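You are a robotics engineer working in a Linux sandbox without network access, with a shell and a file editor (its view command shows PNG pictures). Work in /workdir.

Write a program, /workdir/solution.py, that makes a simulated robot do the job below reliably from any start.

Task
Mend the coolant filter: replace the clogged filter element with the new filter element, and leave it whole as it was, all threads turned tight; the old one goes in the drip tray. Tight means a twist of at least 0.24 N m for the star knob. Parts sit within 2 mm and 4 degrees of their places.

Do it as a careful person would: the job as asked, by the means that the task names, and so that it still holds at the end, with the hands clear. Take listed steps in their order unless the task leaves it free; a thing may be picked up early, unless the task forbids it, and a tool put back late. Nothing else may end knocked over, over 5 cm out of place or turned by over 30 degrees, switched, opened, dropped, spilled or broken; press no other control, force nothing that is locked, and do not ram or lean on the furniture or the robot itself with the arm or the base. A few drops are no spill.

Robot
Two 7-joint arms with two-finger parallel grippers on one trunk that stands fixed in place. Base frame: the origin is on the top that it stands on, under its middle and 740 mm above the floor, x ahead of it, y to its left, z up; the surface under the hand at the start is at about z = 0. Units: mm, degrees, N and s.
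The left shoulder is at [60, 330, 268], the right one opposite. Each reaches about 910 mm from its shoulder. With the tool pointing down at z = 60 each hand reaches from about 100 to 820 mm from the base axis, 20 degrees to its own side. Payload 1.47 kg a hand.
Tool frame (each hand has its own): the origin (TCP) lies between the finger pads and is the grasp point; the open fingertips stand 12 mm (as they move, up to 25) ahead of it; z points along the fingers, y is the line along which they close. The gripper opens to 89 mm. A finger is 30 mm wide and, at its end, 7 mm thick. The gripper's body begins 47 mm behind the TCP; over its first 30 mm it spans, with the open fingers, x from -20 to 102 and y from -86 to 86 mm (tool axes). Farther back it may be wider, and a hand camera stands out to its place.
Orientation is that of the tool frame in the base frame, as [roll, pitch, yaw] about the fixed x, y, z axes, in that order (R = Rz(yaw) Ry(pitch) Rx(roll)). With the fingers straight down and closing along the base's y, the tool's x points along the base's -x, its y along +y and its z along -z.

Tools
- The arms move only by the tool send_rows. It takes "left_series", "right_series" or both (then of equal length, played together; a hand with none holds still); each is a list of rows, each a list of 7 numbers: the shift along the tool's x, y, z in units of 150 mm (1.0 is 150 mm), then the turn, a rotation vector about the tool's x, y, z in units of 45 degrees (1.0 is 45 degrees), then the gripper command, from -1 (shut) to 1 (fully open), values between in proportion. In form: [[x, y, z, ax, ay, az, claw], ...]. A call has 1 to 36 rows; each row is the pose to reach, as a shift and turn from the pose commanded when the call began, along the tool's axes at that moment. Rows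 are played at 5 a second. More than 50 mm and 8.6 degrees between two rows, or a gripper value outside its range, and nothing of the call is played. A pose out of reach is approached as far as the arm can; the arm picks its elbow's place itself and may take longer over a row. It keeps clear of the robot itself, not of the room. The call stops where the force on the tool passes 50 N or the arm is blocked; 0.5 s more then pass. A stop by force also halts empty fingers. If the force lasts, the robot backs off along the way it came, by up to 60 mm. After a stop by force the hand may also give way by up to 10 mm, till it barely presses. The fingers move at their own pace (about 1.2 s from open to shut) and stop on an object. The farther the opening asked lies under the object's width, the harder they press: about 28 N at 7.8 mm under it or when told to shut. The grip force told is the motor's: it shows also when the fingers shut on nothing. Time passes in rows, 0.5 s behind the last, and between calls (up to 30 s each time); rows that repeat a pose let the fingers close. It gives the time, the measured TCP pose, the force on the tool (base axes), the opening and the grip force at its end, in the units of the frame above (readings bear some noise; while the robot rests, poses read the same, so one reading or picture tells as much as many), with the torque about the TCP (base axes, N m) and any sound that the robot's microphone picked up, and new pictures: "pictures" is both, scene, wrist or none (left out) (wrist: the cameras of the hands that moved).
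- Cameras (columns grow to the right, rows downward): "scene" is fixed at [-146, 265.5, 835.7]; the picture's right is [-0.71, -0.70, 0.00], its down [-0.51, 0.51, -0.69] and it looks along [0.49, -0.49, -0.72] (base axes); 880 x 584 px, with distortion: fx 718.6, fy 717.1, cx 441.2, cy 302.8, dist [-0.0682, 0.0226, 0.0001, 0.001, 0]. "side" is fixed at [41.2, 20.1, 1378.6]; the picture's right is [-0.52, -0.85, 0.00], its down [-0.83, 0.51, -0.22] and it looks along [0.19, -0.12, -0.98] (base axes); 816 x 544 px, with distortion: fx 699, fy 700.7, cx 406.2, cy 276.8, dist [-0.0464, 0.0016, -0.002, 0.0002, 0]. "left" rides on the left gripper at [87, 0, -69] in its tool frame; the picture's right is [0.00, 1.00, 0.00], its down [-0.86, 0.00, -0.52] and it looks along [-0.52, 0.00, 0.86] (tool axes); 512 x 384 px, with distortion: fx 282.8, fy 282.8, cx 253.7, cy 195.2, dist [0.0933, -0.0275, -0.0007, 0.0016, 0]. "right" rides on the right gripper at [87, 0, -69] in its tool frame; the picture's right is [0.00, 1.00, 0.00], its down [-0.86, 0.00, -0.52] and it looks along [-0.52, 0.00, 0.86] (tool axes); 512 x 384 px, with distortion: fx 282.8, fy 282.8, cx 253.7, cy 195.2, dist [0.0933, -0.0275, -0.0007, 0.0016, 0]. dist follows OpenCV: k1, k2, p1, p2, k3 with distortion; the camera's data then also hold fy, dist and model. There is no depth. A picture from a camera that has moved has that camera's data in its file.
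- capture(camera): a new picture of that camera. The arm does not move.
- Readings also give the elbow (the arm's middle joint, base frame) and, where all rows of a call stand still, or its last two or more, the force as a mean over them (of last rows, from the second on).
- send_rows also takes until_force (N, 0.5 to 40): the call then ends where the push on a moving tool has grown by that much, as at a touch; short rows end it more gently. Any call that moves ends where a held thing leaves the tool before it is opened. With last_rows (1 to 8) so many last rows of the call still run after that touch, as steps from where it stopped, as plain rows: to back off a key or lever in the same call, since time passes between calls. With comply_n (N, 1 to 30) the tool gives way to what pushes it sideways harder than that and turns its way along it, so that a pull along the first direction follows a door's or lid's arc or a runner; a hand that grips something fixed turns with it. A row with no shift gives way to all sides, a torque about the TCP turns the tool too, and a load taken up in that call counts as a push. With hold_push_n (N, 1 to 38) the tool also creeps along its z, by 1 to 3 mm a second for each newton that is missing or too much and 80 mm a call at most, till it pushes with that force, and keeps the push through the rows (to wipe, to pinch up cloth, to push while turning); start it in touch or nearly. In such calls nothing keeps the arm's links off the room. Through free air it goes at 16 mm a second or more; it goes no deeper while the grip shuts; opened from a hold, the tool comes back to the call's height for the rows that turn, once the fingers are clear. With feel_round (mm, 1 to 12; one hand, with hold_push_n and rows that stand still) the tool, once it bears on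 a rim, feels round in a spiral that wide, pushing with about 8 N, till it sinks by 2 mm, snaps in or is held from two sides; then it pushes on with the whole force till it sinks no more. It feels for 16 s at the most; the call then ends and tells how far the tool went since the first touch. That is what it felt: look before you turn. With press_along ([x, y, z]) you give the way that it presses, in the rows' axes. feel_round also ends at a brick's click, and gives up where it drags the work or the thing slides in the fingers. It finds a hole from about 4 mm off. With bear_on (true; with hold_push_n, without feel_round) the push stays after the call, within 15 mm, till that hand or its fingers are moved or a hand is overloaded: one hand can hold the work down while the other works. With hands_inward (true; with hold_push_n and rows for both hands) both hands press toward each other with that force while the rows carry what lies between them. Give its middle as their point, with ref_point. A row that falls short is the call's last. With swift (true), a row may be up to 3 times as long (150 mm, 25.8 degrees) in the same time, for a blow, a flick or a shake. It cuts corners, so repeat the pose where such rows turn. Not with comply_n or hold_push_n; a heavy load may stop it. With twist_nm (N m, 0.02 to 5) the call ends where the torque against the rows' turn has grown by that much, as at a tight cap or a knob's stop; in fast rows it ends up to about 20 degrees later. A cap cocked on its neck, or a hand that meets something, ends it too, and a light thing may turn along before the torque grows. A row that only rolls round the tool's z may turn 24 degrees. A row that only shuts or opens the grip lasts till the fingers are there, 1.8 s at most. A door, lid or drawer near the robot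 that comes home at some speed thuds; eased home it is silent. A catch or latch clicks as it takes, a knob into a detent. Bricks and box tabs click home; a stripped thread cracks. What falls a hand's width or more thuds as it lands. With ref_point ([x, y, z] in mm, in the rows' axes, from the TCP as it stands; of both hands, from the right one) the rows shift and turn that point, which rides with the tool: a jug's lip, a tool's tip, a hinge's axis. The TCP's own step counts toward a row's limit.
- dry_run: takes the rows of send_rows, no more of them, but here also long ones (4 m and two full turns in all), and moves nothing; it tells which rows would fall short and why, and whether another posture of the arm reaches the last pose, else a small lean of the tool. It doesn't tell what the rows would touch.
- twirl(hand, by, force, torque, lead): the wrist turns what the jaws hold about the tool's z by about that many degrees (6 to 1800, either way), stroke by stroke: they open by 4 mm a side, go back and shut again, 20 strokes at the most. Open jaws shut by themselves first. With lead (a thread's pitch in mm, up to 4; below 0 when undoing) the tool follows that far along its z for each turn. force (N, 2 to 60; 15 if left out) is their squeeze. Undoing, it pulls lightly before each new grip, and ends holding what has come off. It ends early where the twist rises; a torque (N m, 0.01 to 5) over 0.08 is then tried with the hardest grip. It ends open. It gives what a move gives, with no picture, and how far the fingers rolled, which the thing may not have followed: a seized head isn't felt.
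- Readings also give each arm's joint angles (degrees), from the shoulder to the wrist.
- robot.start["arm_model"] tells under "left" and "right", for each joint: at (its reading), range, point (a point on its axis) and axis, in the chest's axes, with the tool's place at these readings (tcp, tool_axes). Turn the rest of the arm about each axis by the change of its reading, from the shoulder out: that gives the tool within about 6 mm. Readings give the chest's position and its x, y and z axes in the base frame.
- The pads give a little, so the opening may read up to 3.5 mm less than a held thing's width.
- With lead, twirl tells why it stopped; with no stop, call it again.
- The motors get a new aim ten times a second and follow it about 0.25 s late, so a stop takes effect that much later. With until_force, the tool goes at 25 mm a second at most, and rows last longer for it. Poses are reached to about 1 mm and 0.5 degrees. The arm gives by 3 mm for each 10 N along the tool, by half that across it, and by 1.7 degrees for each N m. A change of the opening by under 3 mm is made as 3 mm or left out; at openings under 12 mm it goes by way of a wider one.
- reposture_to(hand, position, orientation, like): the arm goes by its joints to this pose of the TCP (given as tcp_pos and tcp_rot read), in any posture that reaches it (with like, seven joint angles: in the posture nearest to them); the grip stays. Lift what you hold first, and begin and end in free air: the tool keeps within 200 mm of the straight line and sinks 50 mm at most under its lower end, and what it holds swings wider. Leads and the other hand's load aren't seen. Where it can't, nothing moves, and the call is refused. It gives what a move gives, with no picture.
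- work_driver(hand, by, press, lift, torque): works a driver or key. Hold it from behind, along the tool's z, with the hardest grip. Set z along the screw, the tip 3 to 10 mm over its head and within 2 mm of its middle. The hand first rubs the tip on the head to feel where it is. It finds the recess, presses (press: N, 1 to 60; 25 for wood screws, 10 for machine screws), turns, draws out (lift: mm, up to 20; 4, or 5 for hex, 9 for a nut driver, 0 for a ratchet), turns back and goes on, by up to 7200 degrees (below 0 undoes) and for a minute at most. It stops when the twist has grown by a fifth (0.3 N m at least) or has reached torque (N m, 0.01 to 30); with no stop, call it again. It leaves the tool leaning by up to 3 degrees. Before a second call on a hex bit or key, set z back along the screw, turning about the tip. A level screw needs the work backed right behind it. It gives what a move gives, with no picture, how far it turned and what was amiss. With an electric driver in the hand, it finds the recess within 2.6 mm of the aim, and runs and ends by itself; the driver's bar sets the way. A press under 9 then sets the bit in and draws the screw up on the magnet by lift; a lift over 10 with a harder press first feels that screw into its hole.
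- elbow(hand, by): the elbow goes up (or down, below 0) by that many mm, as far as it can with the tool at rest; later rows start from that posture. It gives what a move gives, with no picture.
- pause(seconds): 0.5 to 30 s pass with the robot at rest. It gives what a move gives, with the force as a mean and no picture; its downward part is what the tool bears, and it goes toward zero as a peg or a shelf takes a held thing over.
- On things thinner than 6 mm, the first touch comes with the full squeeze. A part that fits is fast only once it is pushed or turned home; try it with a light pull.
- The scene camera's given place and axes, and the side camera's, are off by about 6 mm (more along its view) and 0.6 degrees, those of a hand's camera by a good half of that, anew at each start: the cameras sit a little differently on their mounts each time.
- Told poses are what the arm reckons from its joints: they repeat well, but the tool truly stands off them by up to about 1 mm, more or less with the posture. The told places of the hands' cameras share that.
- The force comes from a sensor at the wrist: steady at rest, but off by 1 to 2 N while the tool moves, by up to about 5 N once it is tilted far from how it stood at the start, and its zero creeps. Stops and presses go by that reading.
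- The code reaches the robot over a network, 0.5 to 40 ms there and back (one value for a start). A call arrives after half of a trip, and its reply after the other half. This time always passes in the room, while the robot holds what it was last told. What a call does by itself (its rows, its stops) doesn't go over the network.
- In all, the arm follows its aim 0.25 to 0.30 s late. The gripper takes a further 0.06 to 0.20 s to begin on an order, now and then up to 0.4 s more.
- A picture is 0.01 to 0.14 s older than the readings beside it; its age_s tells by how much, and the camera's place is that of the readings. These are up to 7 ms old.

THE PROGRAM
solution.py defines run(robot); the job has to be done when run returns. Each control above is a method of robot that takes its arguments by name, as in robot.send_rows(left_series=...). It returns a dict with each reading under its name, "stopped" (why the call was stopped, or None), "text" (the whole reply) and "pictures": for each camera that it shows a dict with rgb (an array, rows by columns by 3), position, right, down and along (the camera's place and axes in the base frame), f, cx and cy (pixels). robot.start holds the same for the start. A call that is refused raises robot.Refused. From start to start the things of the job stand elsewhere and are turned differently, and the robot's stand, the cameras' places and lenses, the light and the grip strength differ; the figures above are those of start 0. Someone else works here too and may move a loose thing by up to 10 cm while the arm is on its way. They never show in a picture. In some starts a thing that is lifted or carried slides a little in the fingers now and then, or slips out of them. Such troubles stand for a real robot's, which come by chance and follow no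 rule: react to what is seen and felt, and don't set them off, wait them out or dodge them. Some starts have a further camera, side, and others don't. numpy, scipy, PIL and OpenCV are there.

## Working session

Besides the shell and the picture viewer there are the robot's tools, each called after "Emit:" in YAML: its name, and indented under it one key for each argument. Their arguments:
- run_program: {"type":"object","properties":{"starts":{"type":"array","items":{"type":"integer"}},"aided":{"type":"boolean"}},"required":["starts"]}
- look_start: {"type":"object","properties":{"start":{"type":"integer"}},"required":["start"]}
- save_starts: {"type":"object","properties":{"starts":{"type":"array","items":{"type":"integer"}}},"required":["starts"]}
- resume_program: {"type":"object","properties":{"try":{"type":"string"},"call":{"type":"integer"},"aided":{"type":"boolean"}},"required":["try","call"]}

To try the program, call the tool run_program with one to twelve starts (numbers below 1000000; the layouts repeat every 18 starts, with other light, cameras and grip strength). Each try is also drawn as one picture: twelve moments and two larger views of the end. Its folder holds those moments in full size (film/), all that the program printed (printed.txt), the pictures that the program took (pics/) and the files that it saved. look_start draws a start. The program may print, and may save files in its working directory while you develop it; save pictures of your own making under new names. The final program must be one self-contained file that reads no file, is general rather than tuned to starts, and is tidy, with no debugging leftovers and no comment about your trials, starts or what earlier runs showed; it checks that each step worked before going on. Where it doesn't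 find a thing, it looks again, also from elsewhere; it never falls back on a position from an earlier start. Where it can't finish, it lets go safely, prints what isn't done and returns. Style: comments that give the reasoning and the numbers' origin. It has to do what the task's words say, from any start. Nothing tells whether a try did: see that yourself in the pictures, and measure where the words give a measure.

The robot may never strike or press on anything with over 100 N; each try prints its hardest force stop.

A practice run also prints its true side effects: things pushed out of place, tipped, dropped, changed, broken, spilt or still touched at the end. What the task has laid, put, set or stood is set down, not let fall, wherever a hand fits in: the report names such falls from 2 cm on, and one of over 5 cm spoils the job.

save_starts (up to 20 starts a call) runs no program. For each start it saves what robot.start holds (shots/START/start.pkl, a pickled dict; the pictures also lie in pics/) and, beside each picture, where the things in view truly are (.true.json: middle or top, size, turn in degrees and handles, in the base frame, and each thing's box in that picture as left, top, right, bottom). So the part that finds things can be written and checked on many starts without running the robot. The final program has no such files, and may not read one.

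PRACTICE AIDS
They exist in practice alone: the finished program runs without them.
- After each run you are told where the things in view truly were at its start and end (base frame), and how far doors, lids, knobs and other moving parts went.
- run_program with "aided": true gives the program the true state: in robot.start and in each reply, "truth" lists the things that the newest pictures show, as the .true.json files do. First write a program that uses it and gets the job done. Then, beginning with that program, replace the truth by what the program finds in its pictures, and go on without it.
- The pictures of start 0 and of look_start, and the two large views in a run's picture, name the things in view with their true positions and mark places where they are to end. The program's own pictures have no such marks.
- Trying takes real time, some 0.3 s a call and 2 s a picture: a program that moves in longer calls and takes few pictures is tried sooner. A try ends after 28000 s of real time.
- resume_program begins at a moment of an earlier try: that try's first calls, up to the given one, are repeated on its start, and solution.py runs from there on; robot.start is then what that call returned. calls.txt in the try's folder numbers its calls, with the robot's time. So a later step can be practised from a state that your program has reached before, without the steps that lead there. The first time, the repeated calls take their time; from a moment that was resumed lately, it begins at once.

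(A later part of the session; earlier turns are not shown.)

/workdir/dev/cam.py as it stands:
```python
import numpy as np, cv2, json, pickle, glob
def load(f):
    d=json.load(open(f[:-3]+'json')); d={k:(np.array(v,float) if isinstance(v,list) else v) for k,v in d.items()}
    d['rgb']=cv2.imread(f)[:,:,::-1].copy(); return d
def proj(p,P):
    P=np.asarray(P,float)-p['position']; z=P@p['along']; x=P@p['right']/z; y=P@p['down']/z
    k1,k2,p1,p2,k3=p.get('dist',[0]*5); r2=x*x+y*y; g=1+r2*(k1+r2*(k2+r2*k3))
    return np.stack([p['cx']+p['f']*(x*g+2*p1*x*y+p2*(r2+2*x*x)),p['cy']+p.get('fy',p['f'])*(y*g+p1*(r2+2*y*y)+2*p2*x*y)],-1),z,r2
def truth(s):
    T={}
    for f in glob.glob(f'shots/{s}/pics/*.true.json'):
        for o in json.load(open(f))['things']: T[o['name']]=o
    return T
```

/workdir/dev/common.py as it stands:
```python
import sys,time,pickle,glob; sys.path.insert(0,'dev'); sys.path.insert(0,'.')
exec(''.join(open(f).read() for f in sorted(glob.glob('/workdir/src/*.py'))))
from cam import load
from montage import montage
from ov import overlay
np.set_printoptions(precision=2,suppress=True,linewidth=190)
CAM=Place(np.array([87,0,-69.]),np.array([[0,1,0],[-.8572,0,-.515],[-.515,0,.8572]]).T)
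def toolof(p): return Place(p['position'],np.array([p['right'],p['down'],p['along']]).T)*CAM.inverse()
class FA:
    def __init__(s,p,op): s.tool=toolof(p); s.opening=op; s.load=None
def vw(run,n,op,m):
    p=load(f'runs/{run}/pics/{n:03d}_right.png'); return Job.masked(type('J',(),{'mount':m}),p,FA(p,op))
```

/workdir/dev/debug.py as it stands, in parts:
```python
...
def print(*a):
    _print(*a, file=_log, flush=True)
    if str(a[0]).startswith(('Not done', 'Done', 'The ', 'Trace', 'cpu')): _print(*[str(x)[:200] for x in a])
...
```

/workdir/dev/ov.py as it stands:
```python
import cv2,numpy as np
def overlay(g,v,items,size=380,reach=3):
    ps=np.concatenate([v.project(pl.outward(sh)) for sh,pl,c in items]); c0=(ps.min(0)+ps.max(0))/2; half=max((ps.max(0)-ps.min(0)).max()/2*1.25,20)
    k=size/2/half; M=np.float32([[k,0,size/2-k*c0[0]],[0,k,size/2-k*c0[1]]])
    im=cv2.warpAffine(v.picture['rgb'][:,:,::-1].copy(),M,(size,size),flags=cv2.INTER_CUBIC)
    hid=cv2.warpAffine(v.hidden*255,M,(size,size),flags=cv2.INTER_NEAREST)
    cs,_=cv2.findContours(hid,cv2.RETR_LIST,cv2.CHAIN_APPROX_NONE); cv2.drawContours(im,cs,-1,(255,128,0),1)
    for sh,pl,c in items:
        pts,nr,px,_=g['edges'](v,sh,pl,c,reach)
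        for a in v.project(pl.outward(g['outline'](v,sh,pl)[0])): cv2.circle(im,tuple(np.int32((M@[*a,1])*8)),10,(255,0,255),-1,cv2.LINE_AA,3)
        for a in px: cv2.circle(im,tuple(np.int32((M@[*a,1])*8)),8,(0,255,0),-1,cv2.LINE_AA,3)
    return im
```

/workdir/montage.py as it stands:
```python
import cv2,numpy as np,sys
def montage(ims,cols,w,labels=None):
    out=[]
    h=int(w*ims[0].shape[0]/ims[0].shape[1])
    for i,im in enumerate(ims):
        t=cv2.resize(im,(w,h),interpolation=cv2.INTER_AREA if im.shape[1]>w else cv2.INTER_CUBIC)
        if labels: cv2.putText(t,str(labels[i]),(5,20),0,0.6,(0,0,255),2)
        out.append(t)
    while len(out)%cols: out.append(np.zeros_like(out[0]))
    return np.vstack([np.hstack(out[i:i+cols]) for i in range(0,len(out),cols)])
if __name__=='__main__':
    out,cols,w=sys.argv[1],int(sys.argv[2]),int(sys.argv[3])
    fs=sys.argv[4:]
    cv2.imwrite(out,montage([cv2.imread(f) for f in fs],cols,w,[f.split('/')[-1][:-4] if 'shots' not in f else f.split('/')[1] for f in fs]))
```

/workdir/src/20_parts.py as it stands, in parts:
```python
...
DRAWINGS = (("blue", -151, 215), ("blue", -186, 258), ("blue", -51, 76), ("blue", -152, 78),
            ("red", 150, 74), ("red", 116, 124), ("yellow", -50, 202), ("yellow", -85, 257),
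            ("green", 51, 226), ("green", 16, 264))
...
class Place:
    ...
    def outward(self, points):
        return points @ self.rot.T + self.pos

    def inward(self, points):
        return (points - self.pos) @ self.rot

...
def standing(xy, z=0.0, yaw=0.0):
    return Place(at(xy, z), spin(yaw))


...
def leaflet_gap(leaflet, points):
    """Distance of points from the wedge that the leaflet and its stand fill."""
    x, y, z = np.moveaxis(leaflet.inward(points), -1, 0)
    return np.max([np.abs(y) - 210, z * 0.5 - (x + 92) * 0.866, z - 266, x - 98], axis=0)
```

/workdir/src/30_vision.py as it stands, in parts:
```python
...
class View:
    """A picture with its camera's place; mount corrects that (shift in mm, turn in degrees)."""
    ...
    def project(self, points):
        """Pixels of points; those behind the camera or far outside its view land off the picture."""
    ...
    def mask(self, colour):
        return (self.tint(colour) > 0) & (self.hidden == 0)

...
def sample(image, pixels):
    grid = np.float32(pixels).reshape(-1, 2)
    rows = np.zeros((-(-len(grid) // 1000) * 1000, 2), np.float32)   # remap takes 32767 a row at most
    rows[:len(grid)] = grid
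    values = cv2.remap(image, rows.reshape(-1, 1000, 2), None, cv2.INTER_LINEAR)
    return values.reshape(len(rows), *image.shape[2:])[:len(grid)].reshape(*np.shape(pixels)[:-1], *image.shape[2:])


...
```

View /workdir/runs/030_start127/film.png

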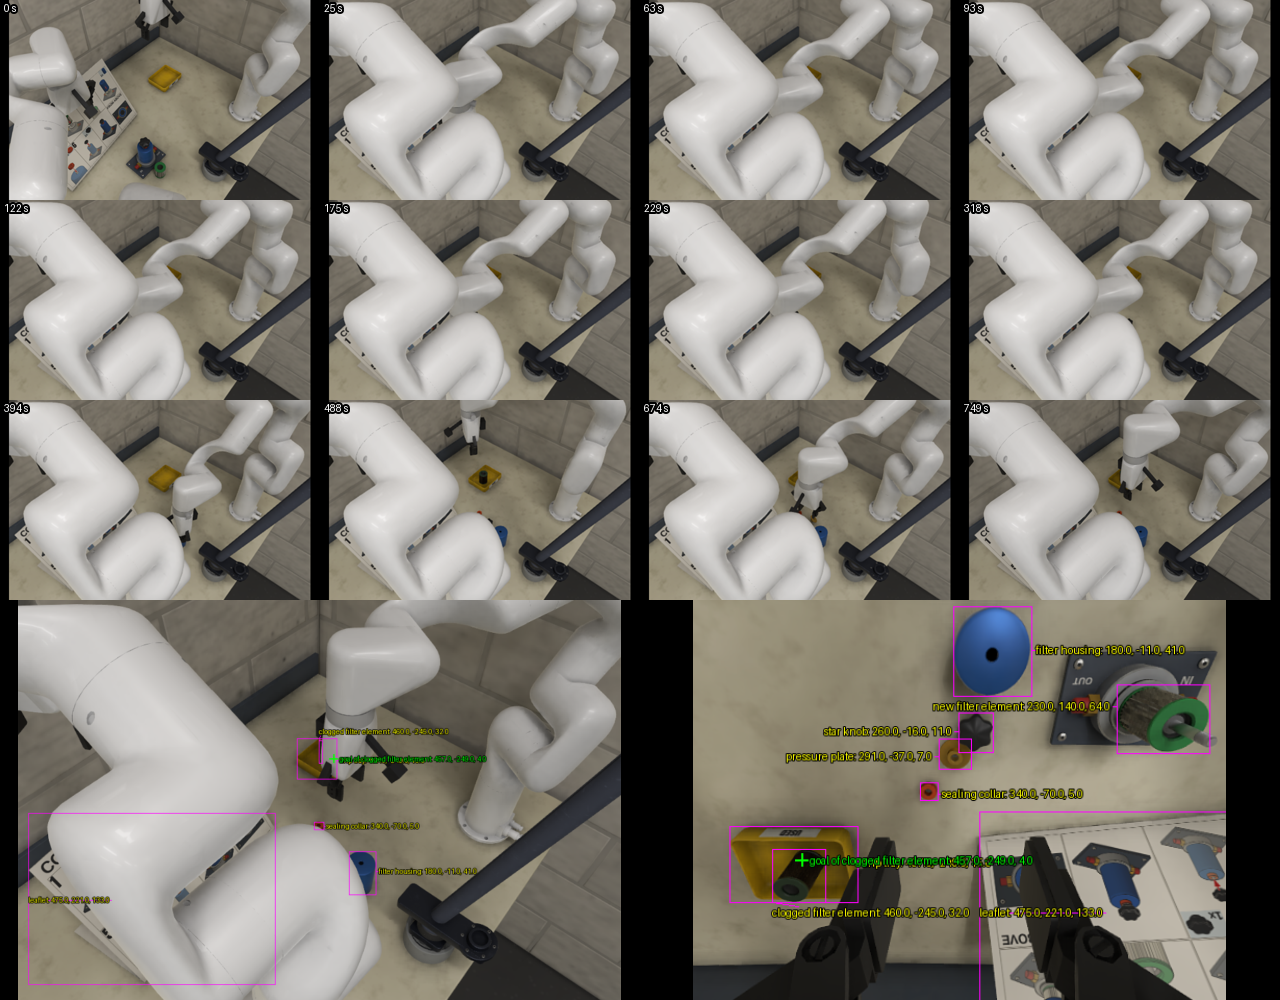

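```bash
cd /workdir && grep -v "carry t\|stroke\|lastlook\|let_go\|lower\|TOUCH" runs/030_start125/log.txt | cut -c1-150 | sed -n '1,8p;60,150p'; ls runs/030_start125/pics | head -8
```

```text
Finding the things
> survey call 0
survey = None P(284.4 -238.8 0.0 y0 t0.0)P(762.4 -411.2 0.0 y46 t0.0)P(246.4 -133.1 0.0 y0 t0.0)P(420.0 -40.0 0.0 y48 t0.0)
> calibrate call 1
      SEEN new filter element [230.0, -129.0, 28.0] tilt 0 None
      SEEN filter housing [276.0, -233.0, 71.0] tilt 0 None
      SEEN sealing collar [276.0, -233.0, 116.0] tilt 0 None
      SEEN star knob [276.0, -233.0, 132.0] tilt 0 None
   find_pose 3 4 views [ 411.4 -255.2] (0.92 P(412.8 -258.0 -0.4 y33 t0.3)) 
locate OLD = None P(412.7 -258.0 0.0 y0 t0.0) mid [ 412.7 -258.    28. ] az 0 TRUE clogged e[410, -258, 28]/-18/0
> pick OLD call 242
 reach_for OLD = None P(412.7 -258.4 0.0 y0 t0.0) q[ 11  -2   0 151   0  30 -88] lean 0
> discard call 251
 ! bring_over Lost the clogged element slipped out
! discard Lost the clogged element slipped out
> locate OLD call 255
      MOVED clogged filter element [547.0, -301.0, 28.0] tilt 0 [ 410. -258.   28.]
   find_pose 4 4 views [ 549.2 -302. ] (0.94 P(549.4 -301.0 -0.2 y-47 t0.0)) 
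locate OLD = None P(549.4 -301.0 0.0 y0 t0.0) mid [ 549.4 -301.    28. ] az 0 TRUE clogged e[547, -301, 28]/-9/0
> pick OLD call 272
 reach_for OLD = None P(548.3 -300.2 0.0 y0 t0.0) q[  4  18   0 124   0  37  84] lean -1
> discard call 283
 bring_over ([ 762.4 -411.2    4. ]) (0) (0 10 -10 20) 43 = P(761.9 -412.2 64.6 y100 t0.5)  q[  -8   60    3   44   -3   75 -106]
 bring_over ([ 738.4 -401.7    4. ]) (0) (0 10 -10 20) 43 = P(737.3 -401.3 64.6 y20 t0.5)  q[ -6  50  -1  63   1  66 -27]
      SEEN clogged filter element [738.0, -401.0, 32.0] tilt 0 None
Fitting the new element
> pick NEW call 297
 reach_for NEW = None P(232.3 -130.0 0.0 y0 t0.0) q[ 49 -21   1 170   0  31 -31] lean 0
> thread call 308
 bring_over ([ 277.8 -233.9   36. ]) (0) (0) 117 = P(277.7 -233.5 95.8 y20 t0.1)  q[ 23 -49   0 158   0  71   3]
 #316 send_rows t596 P(274.9 -233.6 98.4 y20 t1.6) op 41.7 F [ 1.  -0.4  0.4] stopped in row 2 (right hand): it sank and bears again, or is held from 
 #319 send_rows t601 P(275.6 -233.8 98.3 y20 t0.4) op 41.7 F [0.2 0.3 0.2] stopped in row 2 (right hand): it sank and bears again, or is held from two
      MOVED new filter element [276.0, -233.0, 64.0] tilt 0 [ 230. -129.   28.]
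 seen_on_rod () NEW = True P(277.8 -233.9 36.0 y0 t0.0)
Fitting the pressure plate
> pick PLATE call 324
 reach_for PLATE = None P(414.6 -302.4 0.0 y0 t0.0) q[  5   3  -1 153   0  24 -76] lean 0
> thread call 333
INJ PLATE P(330.0 -244.9 157.1 y40 t0.1)
 ! bring_over Lost the pressure plate slipped out
! thread Lost the pressure plate slipped out
> locate PLATE call 340
      MOVED pressure plate [337.0, -239.0, 15.0] tilt 0 [ 413. -301.    7.]
   find_pose 5 4 views [ 338. -240.] (0.92 P(337.8 -240.0 7.6 y19 t0.5)) 
locate PLATE = None P(337.8 -240.0 7.6 y19 t0.5) mid [ 337.8 -240.    14.6] az 19 TRUE pressure [337, -239, 15]/63/0
> pick PLATE call 357
 reach_for PLATE = None P(337.8 -240.0 7.6 y19 t0.5) q[ 17  -9   1 165   0  25  -1] lean 0
> park call 367
 bring_over .. .. (0.00) 35.26 30 = P(499.4 -360.1 31.1 y0 t0.4)  q[ -4  10   0 135   0  35  -4]
> pick PLATE call 375
      SEEN pressure plate [500.0, -360.0, 7.0] tilt 0 None
 reach_for PLATE = None P(501.2 -360.6 0.0 y-0 t0.0) q[ -4  15   0 135   0  30  -4] lean -0
> thread call 384
 bring_over ([ 277.8 -233.9   92. ]) (0) (0) 61 = P(277.8 -233.7 122.9 y20 t0.2)  q[ 23 -48   1 163   1  65   3]
 #392 send_rows t714 P(276.5 -233.5 122.6 y20 t0.5) op 17.9 F [0.  0.2 0.4] stopped in row 2 (right hand): it sank and bears again, or is held from tw
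      MOVED pressure plate [276.0, -234.0, 99.0] tilt 0 [ 500. -360.    7.]
 seen_on_rod () PLATE = True P(277.8 -233.9 92.0 y0 t0.0)
Fitting the filter housing
> pick HOUSING call 396
 reach_for HOUSING = None P(340.2 -520.4 0.0 y-0 t0.0) q[ -5 -10 -30 155  -9  34  -8] lean -0
> thread call 405
 bring_over ([ 277.8 -233.9   30. ]) (0) (0) 123 = P(278.4 -233.6 107.8 y20 t0.4)  q[ 23 -50   1 156   0  74   3]
 #412 send_rows t755 P(278.0 -232.7 107.8 y20 t0.4) op 57.7 F [0.6 0.3 0. ] stopped in row 2 (right hand): it sank and bears again, or is held from tw
      MOVED filter housing [276.0, -234.0, 71.0] tilt 0 [ 338. -519.   41.]
 seen_on_rod () HOUSING = True P(277.8 -233.9 30.0 y0 t0.0)
Fitting the sealing collar
> pick COLLAR call 416
 ! reach_for Lost the sealing collar does not stand as it did
! pick Lost the sealing collar does not stand as it did
> locate COLLAR call 422
   find_pose 6 4 views [ 693.  -284.2] (0.82 P(691.3 -283.8 -0.3 y146 t0.1)) 
locate COLLAR = None P(691.3 -283.8 0.0 y0 t0.0) mid [ 691.3 -283.8    4.5] az 0 TRUE sealing c[689, -284, 5]/-130/0
> pick COLLAR call 441
 reach_for COLLAR = None P(690.3 -283.2 0.0 y-0 t0.0) q[ 4 45  0 85  0 50 44] lean -0
> thread call 452
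 bring_over ([ 277.8 -233.9  112. ]) (0) (0) 41 = P(277.5 -233.6 138.9 y20 t0.0)  q[ 23 -47   0 163   0  64   4]
 #464 send_rows t837 P(276.3 -233.5 138.1 y20 t0.2) op 22.1 F [0.3 0.3 0.5] stopped in row 2 (right hand): it sank and bears again, or is held from tw
      MOVED sealing collar [276.0, -234.0, 117.0] tilt 0 [ 689. -284.    5.]
 seen_on_rod () COLLAR = True P(277.8 -233.9 112.0 y0 t0.0)
Screwing the star knob tight
> pick KNOB call 468
 reach_for KNOB = None P(397.5 -371.0 6.5 y-166 t50.0) q[-17  23 -18 174 -43 -57  -9] lean -40
> park call 478
   REFUSED reposture_to it found no way there; nothing moved
 ! bring_over NoRoom the right arm would meet the robot
 bring_over .. .. (-10.00) 35.02 30 = P(421.1 -369.6 31.2 y0 t0.0)  q[  0  -2  -6 150  -1  32  -6]
! park Lost the star knob may not stand as it should
> locate KNOB call 489
      SEEN star knob [420.0, -370.0, 11.0] tilt 0 None
   find_pose 7 4 views [ 421.1 -370.5] (0.90 P(422.2 -370.1 -1.5 y92 t0.0)) 
locate KNOB = None P(422.2 -370.1 0.0 y0 t0.0) mid [ 422.2 -370.1   10.9] az 0 TRUE star knob[420, -370, 11]/-179/0
> pick KNOB call 504
 ! reach_for Trouble things keep being moved
! pick Trouble things keep being moved
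> pick KNOB call 507
 reach_for KNOB = None P(421.7 -370.6 0.0 y30 t0.0) q[ -6   4   0 151  -1  25  24] lean -0
> screw_on call 516
 > start_thread call 516
  bring_over ([ 277.8 -233.9  128. ]) (0) (0) 30 = P(278.0 -233.8 158.9 y20 t0.0)  q[ 23 -47   1 161   0  66   3]
000_left.json
000_left.png
000_right.json
000_right.png
000_scene.json
000_scene.png
000_side.json
000_side.png
```

View /workdir/runs/030_start125/film.png

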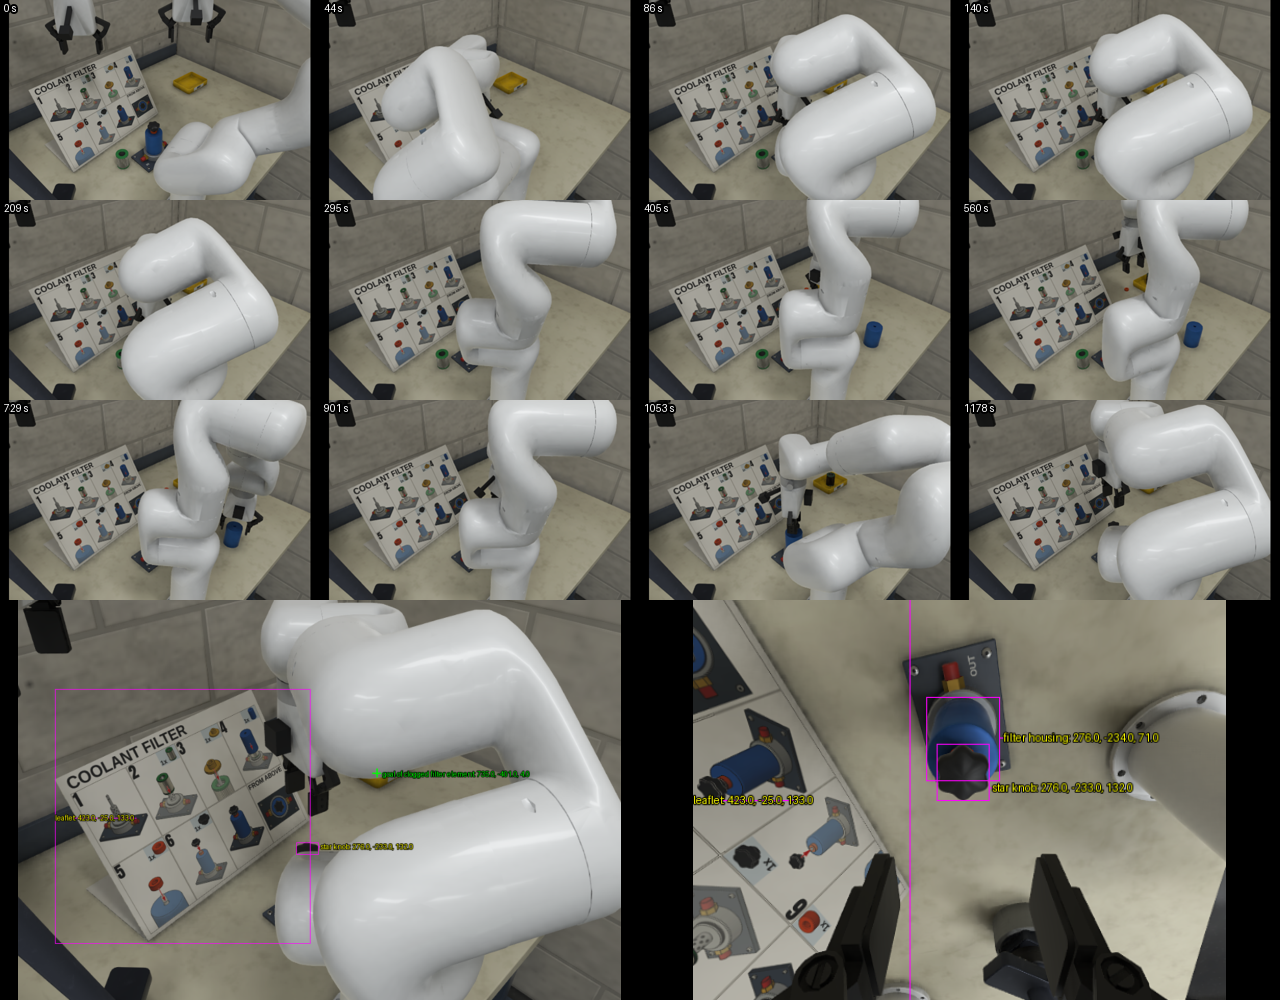

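```bash
cd /workdir && ls runs/030_start125/pics | wc -l; ls runs/030_start125/pics | tail -4; cat runs/030_start125/pics/010_right.json | head -c 600; echo; sed -n 225,262p runs/030_start125/calls.txt | cut -c1-200; grep -n "carry t\|^>\|^ *!\|reach_for\|bring_over" runs/030_start125/log.txt | sed -n 1,75p | cut -c1-150
```

```text
196
570_right.json
570_right.png
717_right.json
717_right.png

225 433.8 s send_rows
226 435.1 s send_rows
227 436.7 s send_rows
228 437.4 s send_rows
229 440.0 s pause
230 441.5 s send_rows
231 442.4 s send_rows
232 443.8 s reposture_to
233 444.5 s send_rows
234 447.7 s reposture_to
235 448.4 s send_rows
236 453.9 s reposture_to
237 454.7 s send_rows
238 456.1 s reposture_to
239 456.8 s send_rows
240 459.3 s reposture_to
241 460.0 s send_rows
242 462.8 s reposture_to
243 463.5 s send_rows
244 465.6 s reposture_to
245 466.4 s send_rows
246 468.4 s send_rows
247 470.7 s reposture_to
248 471.4 s send_rows
249 472.9 s send_rows
250 473.6 s send_rows
251 474.5 s send_rows
252 476.2 s send_rows
253 478.1 s send_rows
254 479.2 s send_rows
255 481.1 s reposture_to
256 482.0 s reposture_to
257 483.3 s reposture_to
258 485.8 s pause
259 487.4 s send_rows
260 488.3 s send_rows
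261 491.1 s reposture_to
262 491.9 s send_rows
2:> survey call 0
4:> calibrate call 1
11:> pick KNOB call 15
13: reach_for KNOB = None P(277.5 -233.9 121.0 y45 t0.0) q[ -3 -50  28 166  23  62  20] lean -0
51:> park call 128
52:     carry t277 [ 336. -262.] foot 129
53:     carry t278 [ 388. -308.] foot 35
54:     carry t280 [ 420. -370.] foot 35
56: ! bring_over Lost the star knob slipped out
57:! park Lost the star knob slipped out
58:> locate KNOB call 136
64:> pick COLLAR call 151
66: reach_for COLLAR = None P(276.9 -234.2 112.0 y-0 t0.0) q[ 23 -44   1 169   1  55   4] lean -0
67:> park call 161
68:     carry t332 [ 329. -237.] foot 128
69:     carry t333 [ 379. -249.] foot 35
70:     carry t334 [ 419. -270.] foot 35
71: bring_over .. .. (0.00) 35.28 30 = P(419.6 -269.2 26.5 y0 t0.4)  q[ 13  -2  -4 151   0  31  10]
76:> pick HOUSING call 169
79: reach_for HOUSING = None P(277.8 -233.8 30.0 y0 t0.0) q[ 23 -38   1 171   1  48   3] lean 0
80:> park call 177
81:     carry t356 [ 325. -287.] foot 119
82:     carry t358 [ 355. -357.] foot 49
83:     carry t359 [ 361. -438.] foot 46
84:     carry t360 [ 341. -519.] foot 35
85: bring_over .. .. (-0.00) 35.07 30 = P(340.5 -519.8 77.9 y-30 t0.1)  q[-33 -14  -1 153   0  42  -4]
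91:> pick PLATE call 186
95: reach_for PLATE = None P(276.5 -234.1 92.0 y-0 t0.0) q[ 23 -42   1 170   1  52   4] lean -0
96:> park call 194
97:     carry t382 [ 336. -245.] foot 148
98: ! bring_over Lost the pressure plate slipped out
99:! park Lost the pressure plate slipped out
100:> locate PLATE call 197
106:> pick OLD call 212
108: reach_for OLD = None P(277.1 -234.1 36.0 y0 t0.0) q[ 23 -37   1 172   1  44   3] lean -0
109:> discard call 220
110:     carry t431 [ 348. -226.] foot 107
111:     carry t432 [ 430. -228.] foot 35
113: ! bring_over Lost the clogged element slipped out
114:! discard Lost the clogged element slipped out
115:> locate OLD call 227
119:> pick OLD call 242
121: reach_for OLD = None P(412.7 -258.4 0.0 y0 t0.0) q[ 11  -2   0 151   0  30 -88] lean 0
122:> discard call 251
123:     carry t481 [ 475. -279.] foot 35
124:     carry t482 [ 532. -310.] foot 35
125: ! bring_over Lost the clogged element slipped out
126:! discard Lost the clogged element slipped out
127:> locate OLD call 255
131:> pick OLD call 272
133: reach_for OLD = None P(548.3 -300.2 0.0 y0 t0.0) q[  4  18   0 124   0  37  84] lean -1
134:> discard call 283
135:     carry t536 [ 618. -322.] foot 35
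136:     carry t538 [ 676. -349.] foot 35
137:     carry t539 [ 720. -377.] foot 58
138:     carry t541 [ 741. -390.] foot 35
139:     carry t542 [ 762. -412.] foot 47
140: bring_over ([ 762.4 -411.2    4. ]) (0) (0 10 -10 20) 43 = P(761.9 -412.2 64.6 y100 t0.5)  q[  -8   60    3   44   -3   75 -106]
141:     carry t545 [ 752. -406.] foot 35
142:     carry t547 [ 737. -401.] foot 47
143: bring_over ([ 738.4 -401.7    4. ]) (0) (0 10 -10 20) 43 = P(737.3 -401.3 64.6 y20 t0.5)  q[ -6  50  -1  63   1  66 -27]
149:> pick NEW call 297
151: reach_for NEW = None P(232.3 -130.0 0.0 y0 t0.0) q[ 49 -21   1 170   0  31 -31] lean 0
152:> thread call 308
153:     carry t574 [ 322. -175.] foot 35
154:     carry t576 [ 405. -310.] foot 35
155:     carry t578 [ 342. -258.] foot 107
156:     carry t579 [ 278. -234.] foot 153
157: bring_over ([ 277.8 -233.9   36. ]) (0) (0) 117 = P(277.7 -233.5 95.8 y20 t0.1)  q[ 23 -49   0 158   0  71   3]
173:> pick PLATE call 324
175: reach_for PLATE = None P(414.6 -302.4 0.0 y0 t0.0) q[  5   3  -1 153   0  24 -76] lean 0
176:> thread call 333
177:     carry t621 [ 378. -268.] foot 35
178:     carry t622 [ 330. -245.] foot 126
180: ! bring_over Lost the pressure plate slipped outcat: runs/030_start125/pics/010_right.json: No such file or directory
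```

```bash
cd /workdir && sed -n 308,322p runs/030_start125/calls.txt; cat > solution.py <<'EOF'
def run(robot):
    for cam in ("scene", "side"):
        r = robot.capture(camera=cam)
        print([(t["name"], t["centre"], t["yaw"]) for t in r["truth"] if "leaf" in t["name"]])
EOF
```

```text
308 566.6 s send_rows
309 567.4 s send_rows
310 569.1 s send_rows
311 571.0 s send_rows
312 572.3 s send_rows
313 573.8 s reposture_to
314 575.6 s reposture_to
315 577.5 s reposture_to
316 578.6 s reposture_to
317 579.7 s send_rows
318 587.8 s send_rows
319 591.4 s send_rows
320 595.8 s send_rows
321 596.9 s send_rows
322 598.1 s send_rows
```

Emit:
resume_program:
  try: "030_start125"
  call: 312
  aided: true

```text
start 125: the program ran to its end; ended at 572 s after 2 calls; force stops 0; side effects: cf element is still touched; picture: runs/031_start125/film.png
truly, at the start (base frame, mm): new filter element middle [230.0, -129.0, 28.0], turned 137.0 degrees; filter housing middle [276.0, -233.0, 71.0], turned -45.0 degrees; sealing collar middle [276.0, -233.0, 116.0], turned -45.0 degrees; star knob middle [276.0, -233.0, 132.0], turned -45.0 degrees; tray top [735.0, -401.0, 4.0], turned -47.0 degrees; leaflet middle [412.0, -35.0, 133.0], turned -41.0 degrees
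truly, at the end (base frame, mm): new filter element middle [232.0, -130.0, 61.0], turned 132.0 degrees; pressure plate middle [413.0, -301.0, 7.0], turned 87.0 degrees; filter housing middle [338.0, -519.0, 41.0], turned -95.0 degrees; sealing collar middle [689.0, -284.0, 5.0], turned -130.0 degrees; star knob middle [386.0, -373.0, 14.0], turned -164.0 degrees; clogged filter element middle [738.0, -401.0, 32.0], turned 90.0 degrees; tray top [735.0, -401.0, 4.0], turned -47.0 degrees; leaflet middle [423.0, -25.0, 133.0], turned -38.0 degrees
[('leaflet', [423.0, -25.0, 133.0], -38.0)]
[('leaflet', [423.0, -25.0, 133.0], -38.0)]
```

Emit:
resume_program:
  try: "030_start125"
  call: 317
  aided: true

```text
start 125: the program ran to its end; ended at 580 s after 2 calls; force stops 0; side effects: cf element is still touched; picture: runs/032_start125/film.png
truly, at the start (base frame, mm): new filter element middle [230.0, -129.0, 28.0], turned 137.0 degrees; filter housing middle [276.0, -233.0, 71.0], turned -45.0 degrees; sealing collar middle [276.0, -233.0, 116.0], turned -45.0 degrees; star knob middle [276.0, -233.0, 132.0], turned -45.0 degrees; tray top [735.0, -401.0, 4.0], turned -47.0 degrees; leaflet middle [412.0, -35.0, 133.0], turned -41.0 degrees
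truly, at the end (base frame, mm): new filter element middle [278.0, -234.0, 166.0], turned 77.0 degrees; pressure plate middle [413.0, -301.0, 7.0], turned 87.0 degrees; filter housing middle [338.0, -519.0, 41.0], turned -95.0 degrees; sealing collar middle [689.0, -284.0, 5.0], turned -130.0 degrees; star knob middle [386.0, -373.0, 14.0], turned -164.0 degrees; clogged filter element middle [738.0, -401.0, 32.0], turned 90.0 degrees; tray top [735.0, -401.0, 4.0], turned -47.0 degrees; leaflet middle [423.0, -25.0, 133.0], turned -38.0 degrees
[('leaflet', [423.0, -25.0, 133.0], -38.0)]
[('leaflet', [423.0, -25.0, 133.0], -38.0)]
```

```bash
cd /workdir && cat > /tmp/lf.py <<'EOF'
exec(open('dev/common.py').read())
run=sys.argv[1]; A=standing(eval(sys.argv[2]),0,float(sys.argv[3])+90); B=standing(eval(sys.argv[4]),0,float(sys.argv[5])+90)
out=[]
for f in sorted(glob.glob(f'runs/{run}/pics/*_right.png')):
    v=View(load(f)); s=[]
    for P in (A,B):
        t=0
        for c,left,up in DRAWINGS:
            pts=P.outward(np.array([[0.5*(up+a)-91,left+b,3+0.866*(up+a)] for a in (-5,0,5) for b in (-5,0,5)]))
            t+=sample(np.float32(v.mask(c)),v.project(pts)).mean()
        s.append(t)
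    if max(s)>0.4: out.append('%s:%.1f/%.1f'%(f[-13:-10],*s))
print(' '.join(out))
EOF
python3 /tmp/lf.py 030_start125 412,-35 -41 423,-25 -38; echo;  python3 /tmp/lf.py 030_start1017 522,75 -87 525,75 -88 | cut -c1-600; sed -n 1,24p runs/030_start125/calls.txt | tr '\n' ';'
```

```text
000:3.3/2.3 004:3.7/1.1 009:1.4/0.7 011:1.0/1.0 019:3.3/1.2 171:0.7/0.0 176:3.9/1.0 180:0.4/0.0 239:0.9/0.0 241:0.5/0.0 243:4.0/1.3 252:0.4/0.0 272:1.9/0.7 274:1.6/1.7 277:2.3/4.9 279:1.0/1.1 281:1.3/0.5 283:0.6/0.0 285:1.0/0.7 303:1.7/0.0 307:1.7/2.9 310:0.6/0.0 318:0.5/0.4 323:0.6/0.7 396:1.2/1.5 398:2.6/3.7 400:0.3/0.6 402:1.0/0.0 409:1.2/1.6 480:1.3/0.8 482:0.6/0.5 484:2.1/4.1 549:1.2/0.1 553:2.0/2.4 557:0.4/0.4 717:1.6/0.7

004:4.0/3.8 014:3.5/3.0 016:1.7/1.7 019:0.5/0.5 243:1.7/1.4 252:0.6/0.6 335:2.5/2.1 367:5.1/4.2 369:3.2/3.0 371:1.0/1.0 373:1.0/0.9 375:2.0/1.4 377:1.2/1.4 381:1.5/1.2 398:5.5/5.2 400:2.3/2.6 434:2.4/2.9 447:2.0/2.9 469:5.6/5.2 471:2.3/3.0 477:0.6/0.5 497:1.3/1.3 499:3.2/3.1 501:0.7/1.0 561:0.6/0.6 563:1.0/1.0 567:2.0/1.9
1 4.3 s reposture_to;2 9.9 s reposture_to;3 10.6 s send_rows;4 13.4 s reposture_to;5 14.1 s send_rows;6 16.9 s reposture_to;7 17.6 s send_rows;8 19.4 s reposture_to;9 20.2 s send_rows;10 22.6 s reposture_to;11 23.3 s send_rows;12 25.9 s reposture_to;13 26.6 s send_rows;14 29.1 s reposture_to;15 29.9 s send_rows;16 32.2 s send_rows;17 34.8 s reposture_to;18 35.5 s send_rows;19 36.3 s send_rows;20 37.1 s send_rows;21 38.4 s send_rows;22 39.7 s send_rows;23 44.2 s send_rows;24 45.4 s elbow;
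```

```bash
cd /workdir && sed -n 260,282p runs/030_start125/calls.txt | tr '\n' ';'; cat > /tmp/lf2.py <<'EOF'
exec(open('dev/common.py').read())
A=standing((412,-35),0,49); E=standing((420,-40),0,48)
for f in sorted(glob.glob('runs/030_start125/pics/2[678]*_right.png')):
    t=toolof(load(f)); cam=t.outward(np.array([87,0,-69.]))
    print(f[-13:-10],t.pos,round(t.yaw),'cam in leaflet frame',A.inward(cam),'gap true/est',leaflet_gap(A,cam).round(),leaflet_gap(E,cam).round(), 'tcp',A.inward(t.pos))
EOF
python3 /tmp/lf2.py; python3 - <<'EOF'
import sys; sys.path.insert(0,'/workdir/dev')
from PIL import Image
ims=[Image.open(f'/workdir/runs/030_start125/pics/{n}_right.png') for n in (272,274,277,279)]
W=Image.new('RGB',(1024,768))
for i,m in enumerate(ims): W.paste(m,((i%2)*512,(i//2)*384))
W.save('/tmp/m.png')
EOF
```

```text
260 488.3 s send_rows;261 491.1 s reposture_to;262 491.9 s send_rows;263 495.0 s reposture_to;264 495.8 s send_rows;265 501.3 s reposture_to;266 502.0 s send_rows;267 503.5 s reposture_to;268 504.3 s send_rows;269 506.7 s reposture_to;270 507.5 s send_rows;271 509.5 s reposture_to;272 510.3 s send_rows;273 512.8 s reposture_to;274 514.2 s reposture_to;275 515.3 s reposture_to;276 516.1 s send_rows;277 518.2 s send_rows;278 521.6 s reposture_to;279 523.8 s reposture_to;280 526.0 s reposture_to;281 526.8 s send_rows;282 528.2 s send_rows;272 [ 431.4  -228.86  300.7 ] 15 cam in leaflet frame [ -60.93 -190.1   369.4 ] gap true/est 158.0 156.0 tcp [-133.58 -141.82  300.7 ]
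274 [ 432.21 -229.39  300.11] 135 cam in leaflet frame [-127.72  -55.64  368.7 ] gap true/est 215.0 216.0 tcp [-133.45 -142.79  300.11]
277 [ 432.32 -228.63  300.53] -105 cam in leaflet frame [-211.13 -181.02  369.1 ] gap true/est 288.0 286.0 tcp [-132.8  -142.37  300.53]
279 [ 389.46 -299.72  140.44] -118 cam in leaflet frame [-299.43 -176.68  209.2 ] gap true/est 284.0 283.0 tcp [-214.58 -156.66  140.44]
281 [ 454.22 -282.25  140.47] -33 cam in leaflet frame [-146.77 -280.36  209.3 ] gap true/est 152.0 149.0 tcp [-158.91 -194.07  140.47]
283 [ 423.76 -207.74  140.22] 77 cam in leaflet frame [-45.66 -81.3  209.  ] gap true/est 64.0 65.0 tcp [-122.65 -122.2   140.22]
285 [ 373.61 -224.85  140.33] 142 cam in leaflet frame [-173.2    -8.52  209.1 ] gap true/est 175.0 176.0 tcp [-168.47  -95.58  140.33]
288 [ 414.37 -258.52  150.38] 100 cam in leaflet frame [-112.34  -80.96  219.5 ] gap true/est 127.0 128.0 tcp [-167.14 -148.43  150.38]
```

View /tmp/m.png

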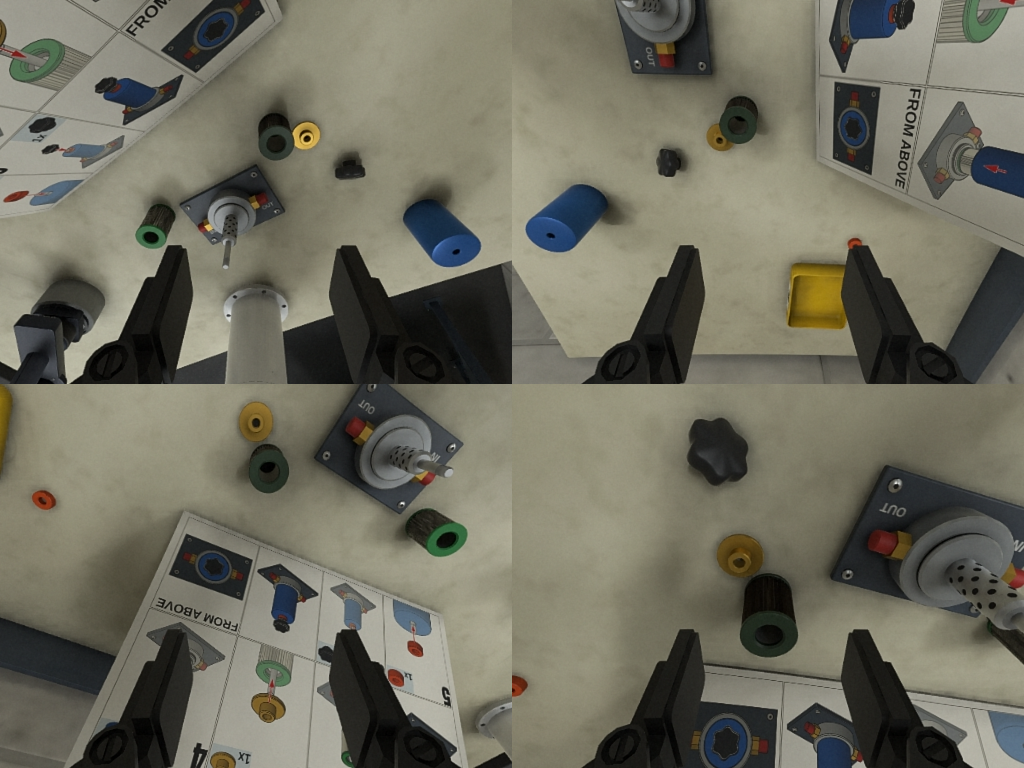

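Emit:
resume_program:
  try: "030_start125"
  call: 225
  aided: true

```text
start 125: the program ran to its end; ended at 434 s after 2 calls; force stops 0; side effects: cf clogged is still touched; filter leaflet is still touched; picture: runs/033_start125/film.png
truly, at the start (base frame, mm): new filter element middle [230.0, -129.0, 28.0], turned 137.0 degrees; filter housing middle [276.0, -233.0, 71.0], turned -45.0 degrees; sealing collar middle [276.0, -233.0, 116.0], turned -45.0 degrees; star knob middle [276.0, -233.0, 132.0], turned -45.0 degrees; tray top [735.0, -401.0, 4.0], turned -47.0 degrees; leaflet middle [412.0, -35.0, 133.0], turned -41.0 degrees
truly, at the end (base frame, mm): new filter element middle [230.0, -129.0, 28.0], turned 137.0 degrees; pressure plate middle [413.0, -301.0, 7.0], turned 87.0 degrees; filter housing middle [338.0, -519.0, 41.0], turned -95.0 degrees; sealing collar middle [689.0, -284.0, 5.0], turned -130.0 degrees; star knob middle [386.0, -373.0, 14.0], turned -164.0 degrees; clogged filter element middle [420.0, -238.0, 77.0], turned -24.0 degrees; tray top [735.0, -401.0, 4.0], turned -47.0 degrees; leaflet middle [423.0, -25.0, 133.0], turned -39.0 degrees; drip tray middle [735.0, -401.0, 15.0], turned -47.0 degrees
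[('leaflet', [423.0, -25.0, 133.0], -39.0)]
[('leaflet', [423.0, -25.0, 133.0], -39.0)]
```

Emit:
resume_program:
  try: "030_start125"
  call: 229
  aided: true

```text
start 125: the program ran to its end; ended at 440 s after 2 calls; force stops 0; side effects: none; picture: runs/034_start125/film.png
truly, at the start (base frame, mm): new filter element middle [230.0, -129.0, 28.0], turned 137.0 degrees; filter housing middle [276.0, -233.0, 71.0], turned -45.0 degrees; sealing collar middle [276.0, -233.0, 116.0], turned -45.0 degrees; star knob middle [276.0, -233.0, 132.0], turned -45.0 degrees; tray top [735.0, -401.0, 4.0], turned -47.0 degrees; leaflet middle [412.0, -35.0, 133.0], turned -41.0 degrees
truly, at the end (base frame, mm): new filter element middle [230.0, -129.0, 28.0], turned 137.0 degrees; pressure plate middle [413.0, -301.0, 7.0], turned 87.0 degrees; filter housing middle [338.0, -519.0, 41.0], turned -95.0 degrees; sealing collar middle [689.0, -284.0, 5.0], turned -130.0 degrees; star knob middle [386.0, -373.0, 14.0], turned -164.0 degrees; clogged filter element middle [410.0, -258.0, 28.0], turned -18.0 degrees; tray top [735.0, -401.0, 4.0], turned -47.0 degrees; leaflet middle [423.0, -25.0, 133.0], turned -38.0 degrees; drip tray middle [735.0, -401.0, 15.0], turned -47.0 degrees
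[('leaflet', [423.0, -25.0, 133.0], -38.0)]
[('leaflet', [423.0, -25.0, 133.0], -38.0)]
```

```bash
cd /workdir && sed -n 218,230p runs/030_start125/calls.txt | tr '\n' ';'; for s in 6 123 124 128 129 130 131 133; do echo "== $s"; grep -E "^! |^locate|Not done|REFUSED|blocked|passed" runs/030_start$s/log.txt | grep -v "^locate" | cut -c1-90 | sort | uniq -c | sort -rn | head -8; done
```

```text
218 422.4 s send_rows;219 423.2 s send_rows;220 425.0 s send_rows;221 426.9 s send_rows;222 429.4 s send_rows;223 431.0 s reposture_to;224 432.3 s reposture_to;225 433.8 s send_rows;226 435.1 s send_rows;227 436.7 s send_rows;228 437.4 s send_rows;229 440.0 s pause;230 441.5 s send_rows;== 6
      1 ! thread Lost the pressure plate slipped out
      1 ! pick Lost the pressure plate slipped out
      1 ! pick Lost the clogged element does not stand as it did
      1 ! park Lost the sealing collar slipped out
      1 ! discard Lost the clogged element slipped out
== 123
      1 ! thread Lost the new element slipped out
      1 ! pick Lost the filter housing does not stand as it did
      1 ! park Lost the sealing collar slipped out
      1 ! park Lost the sealing collar may not stand as it should
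== 124
      2 ! park Lost the star knob may not stand as it should
      1 ! thread Lost the sealing collar slipped out
      1 ! park Lost the star knob slipped out
      1 ! park Lost the pressure plate slipped out
== 128
      2 ! park Lost the star knob may not stand as it should
      1 ! thread Lost the sealing collar slipped out
      1 ! thread Lost the filter housing slipped out
      1 ! pick Trouble things keep being moved
      1 ! pick Lost the star knob does not stand as it did
      1 ! park Lost the star knob slipped out
      1 ! park Lost the pressure plate slipped out
      1 ! park Lost the filter housing slipped out
== 129
      1 ! thread Lost the filter housing slipped out
      1 ! park Lost the sealing collar slipped out
      1 ! park Lost the filter housing may not stand as it should
== 130
      1 ! thread Lost the filter housing slipped out
      1 ! pick Trouble things keep being moved
      1 ! park Lost the star knob slipped out
      1 ! park Lost the filter housing may not stand as it should
      1 ! discard Lost the clogged element slipped out
== 131
      2 ! park Lost the star knob slipped out
      1 ! thread Lost the pressure plate slipped out
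      1 ! pick Trouble things keep being moved
      1 ! park Lost the star knob may not stand as it should
== 133
      4 ! park Lost the filter housing may not stand as it should
      2 ! park Lost the star knob may not stand as it should
      2 ! park Lost the filter housing slipped out
      2    REFUSED reposture_to it found no way there; nothing moved
      1 ! screw_on Lost the star knob slipped out
      1 ! pick Trouble things keep being moved
      1 ! pick Lost the pressure plate slipped out
```

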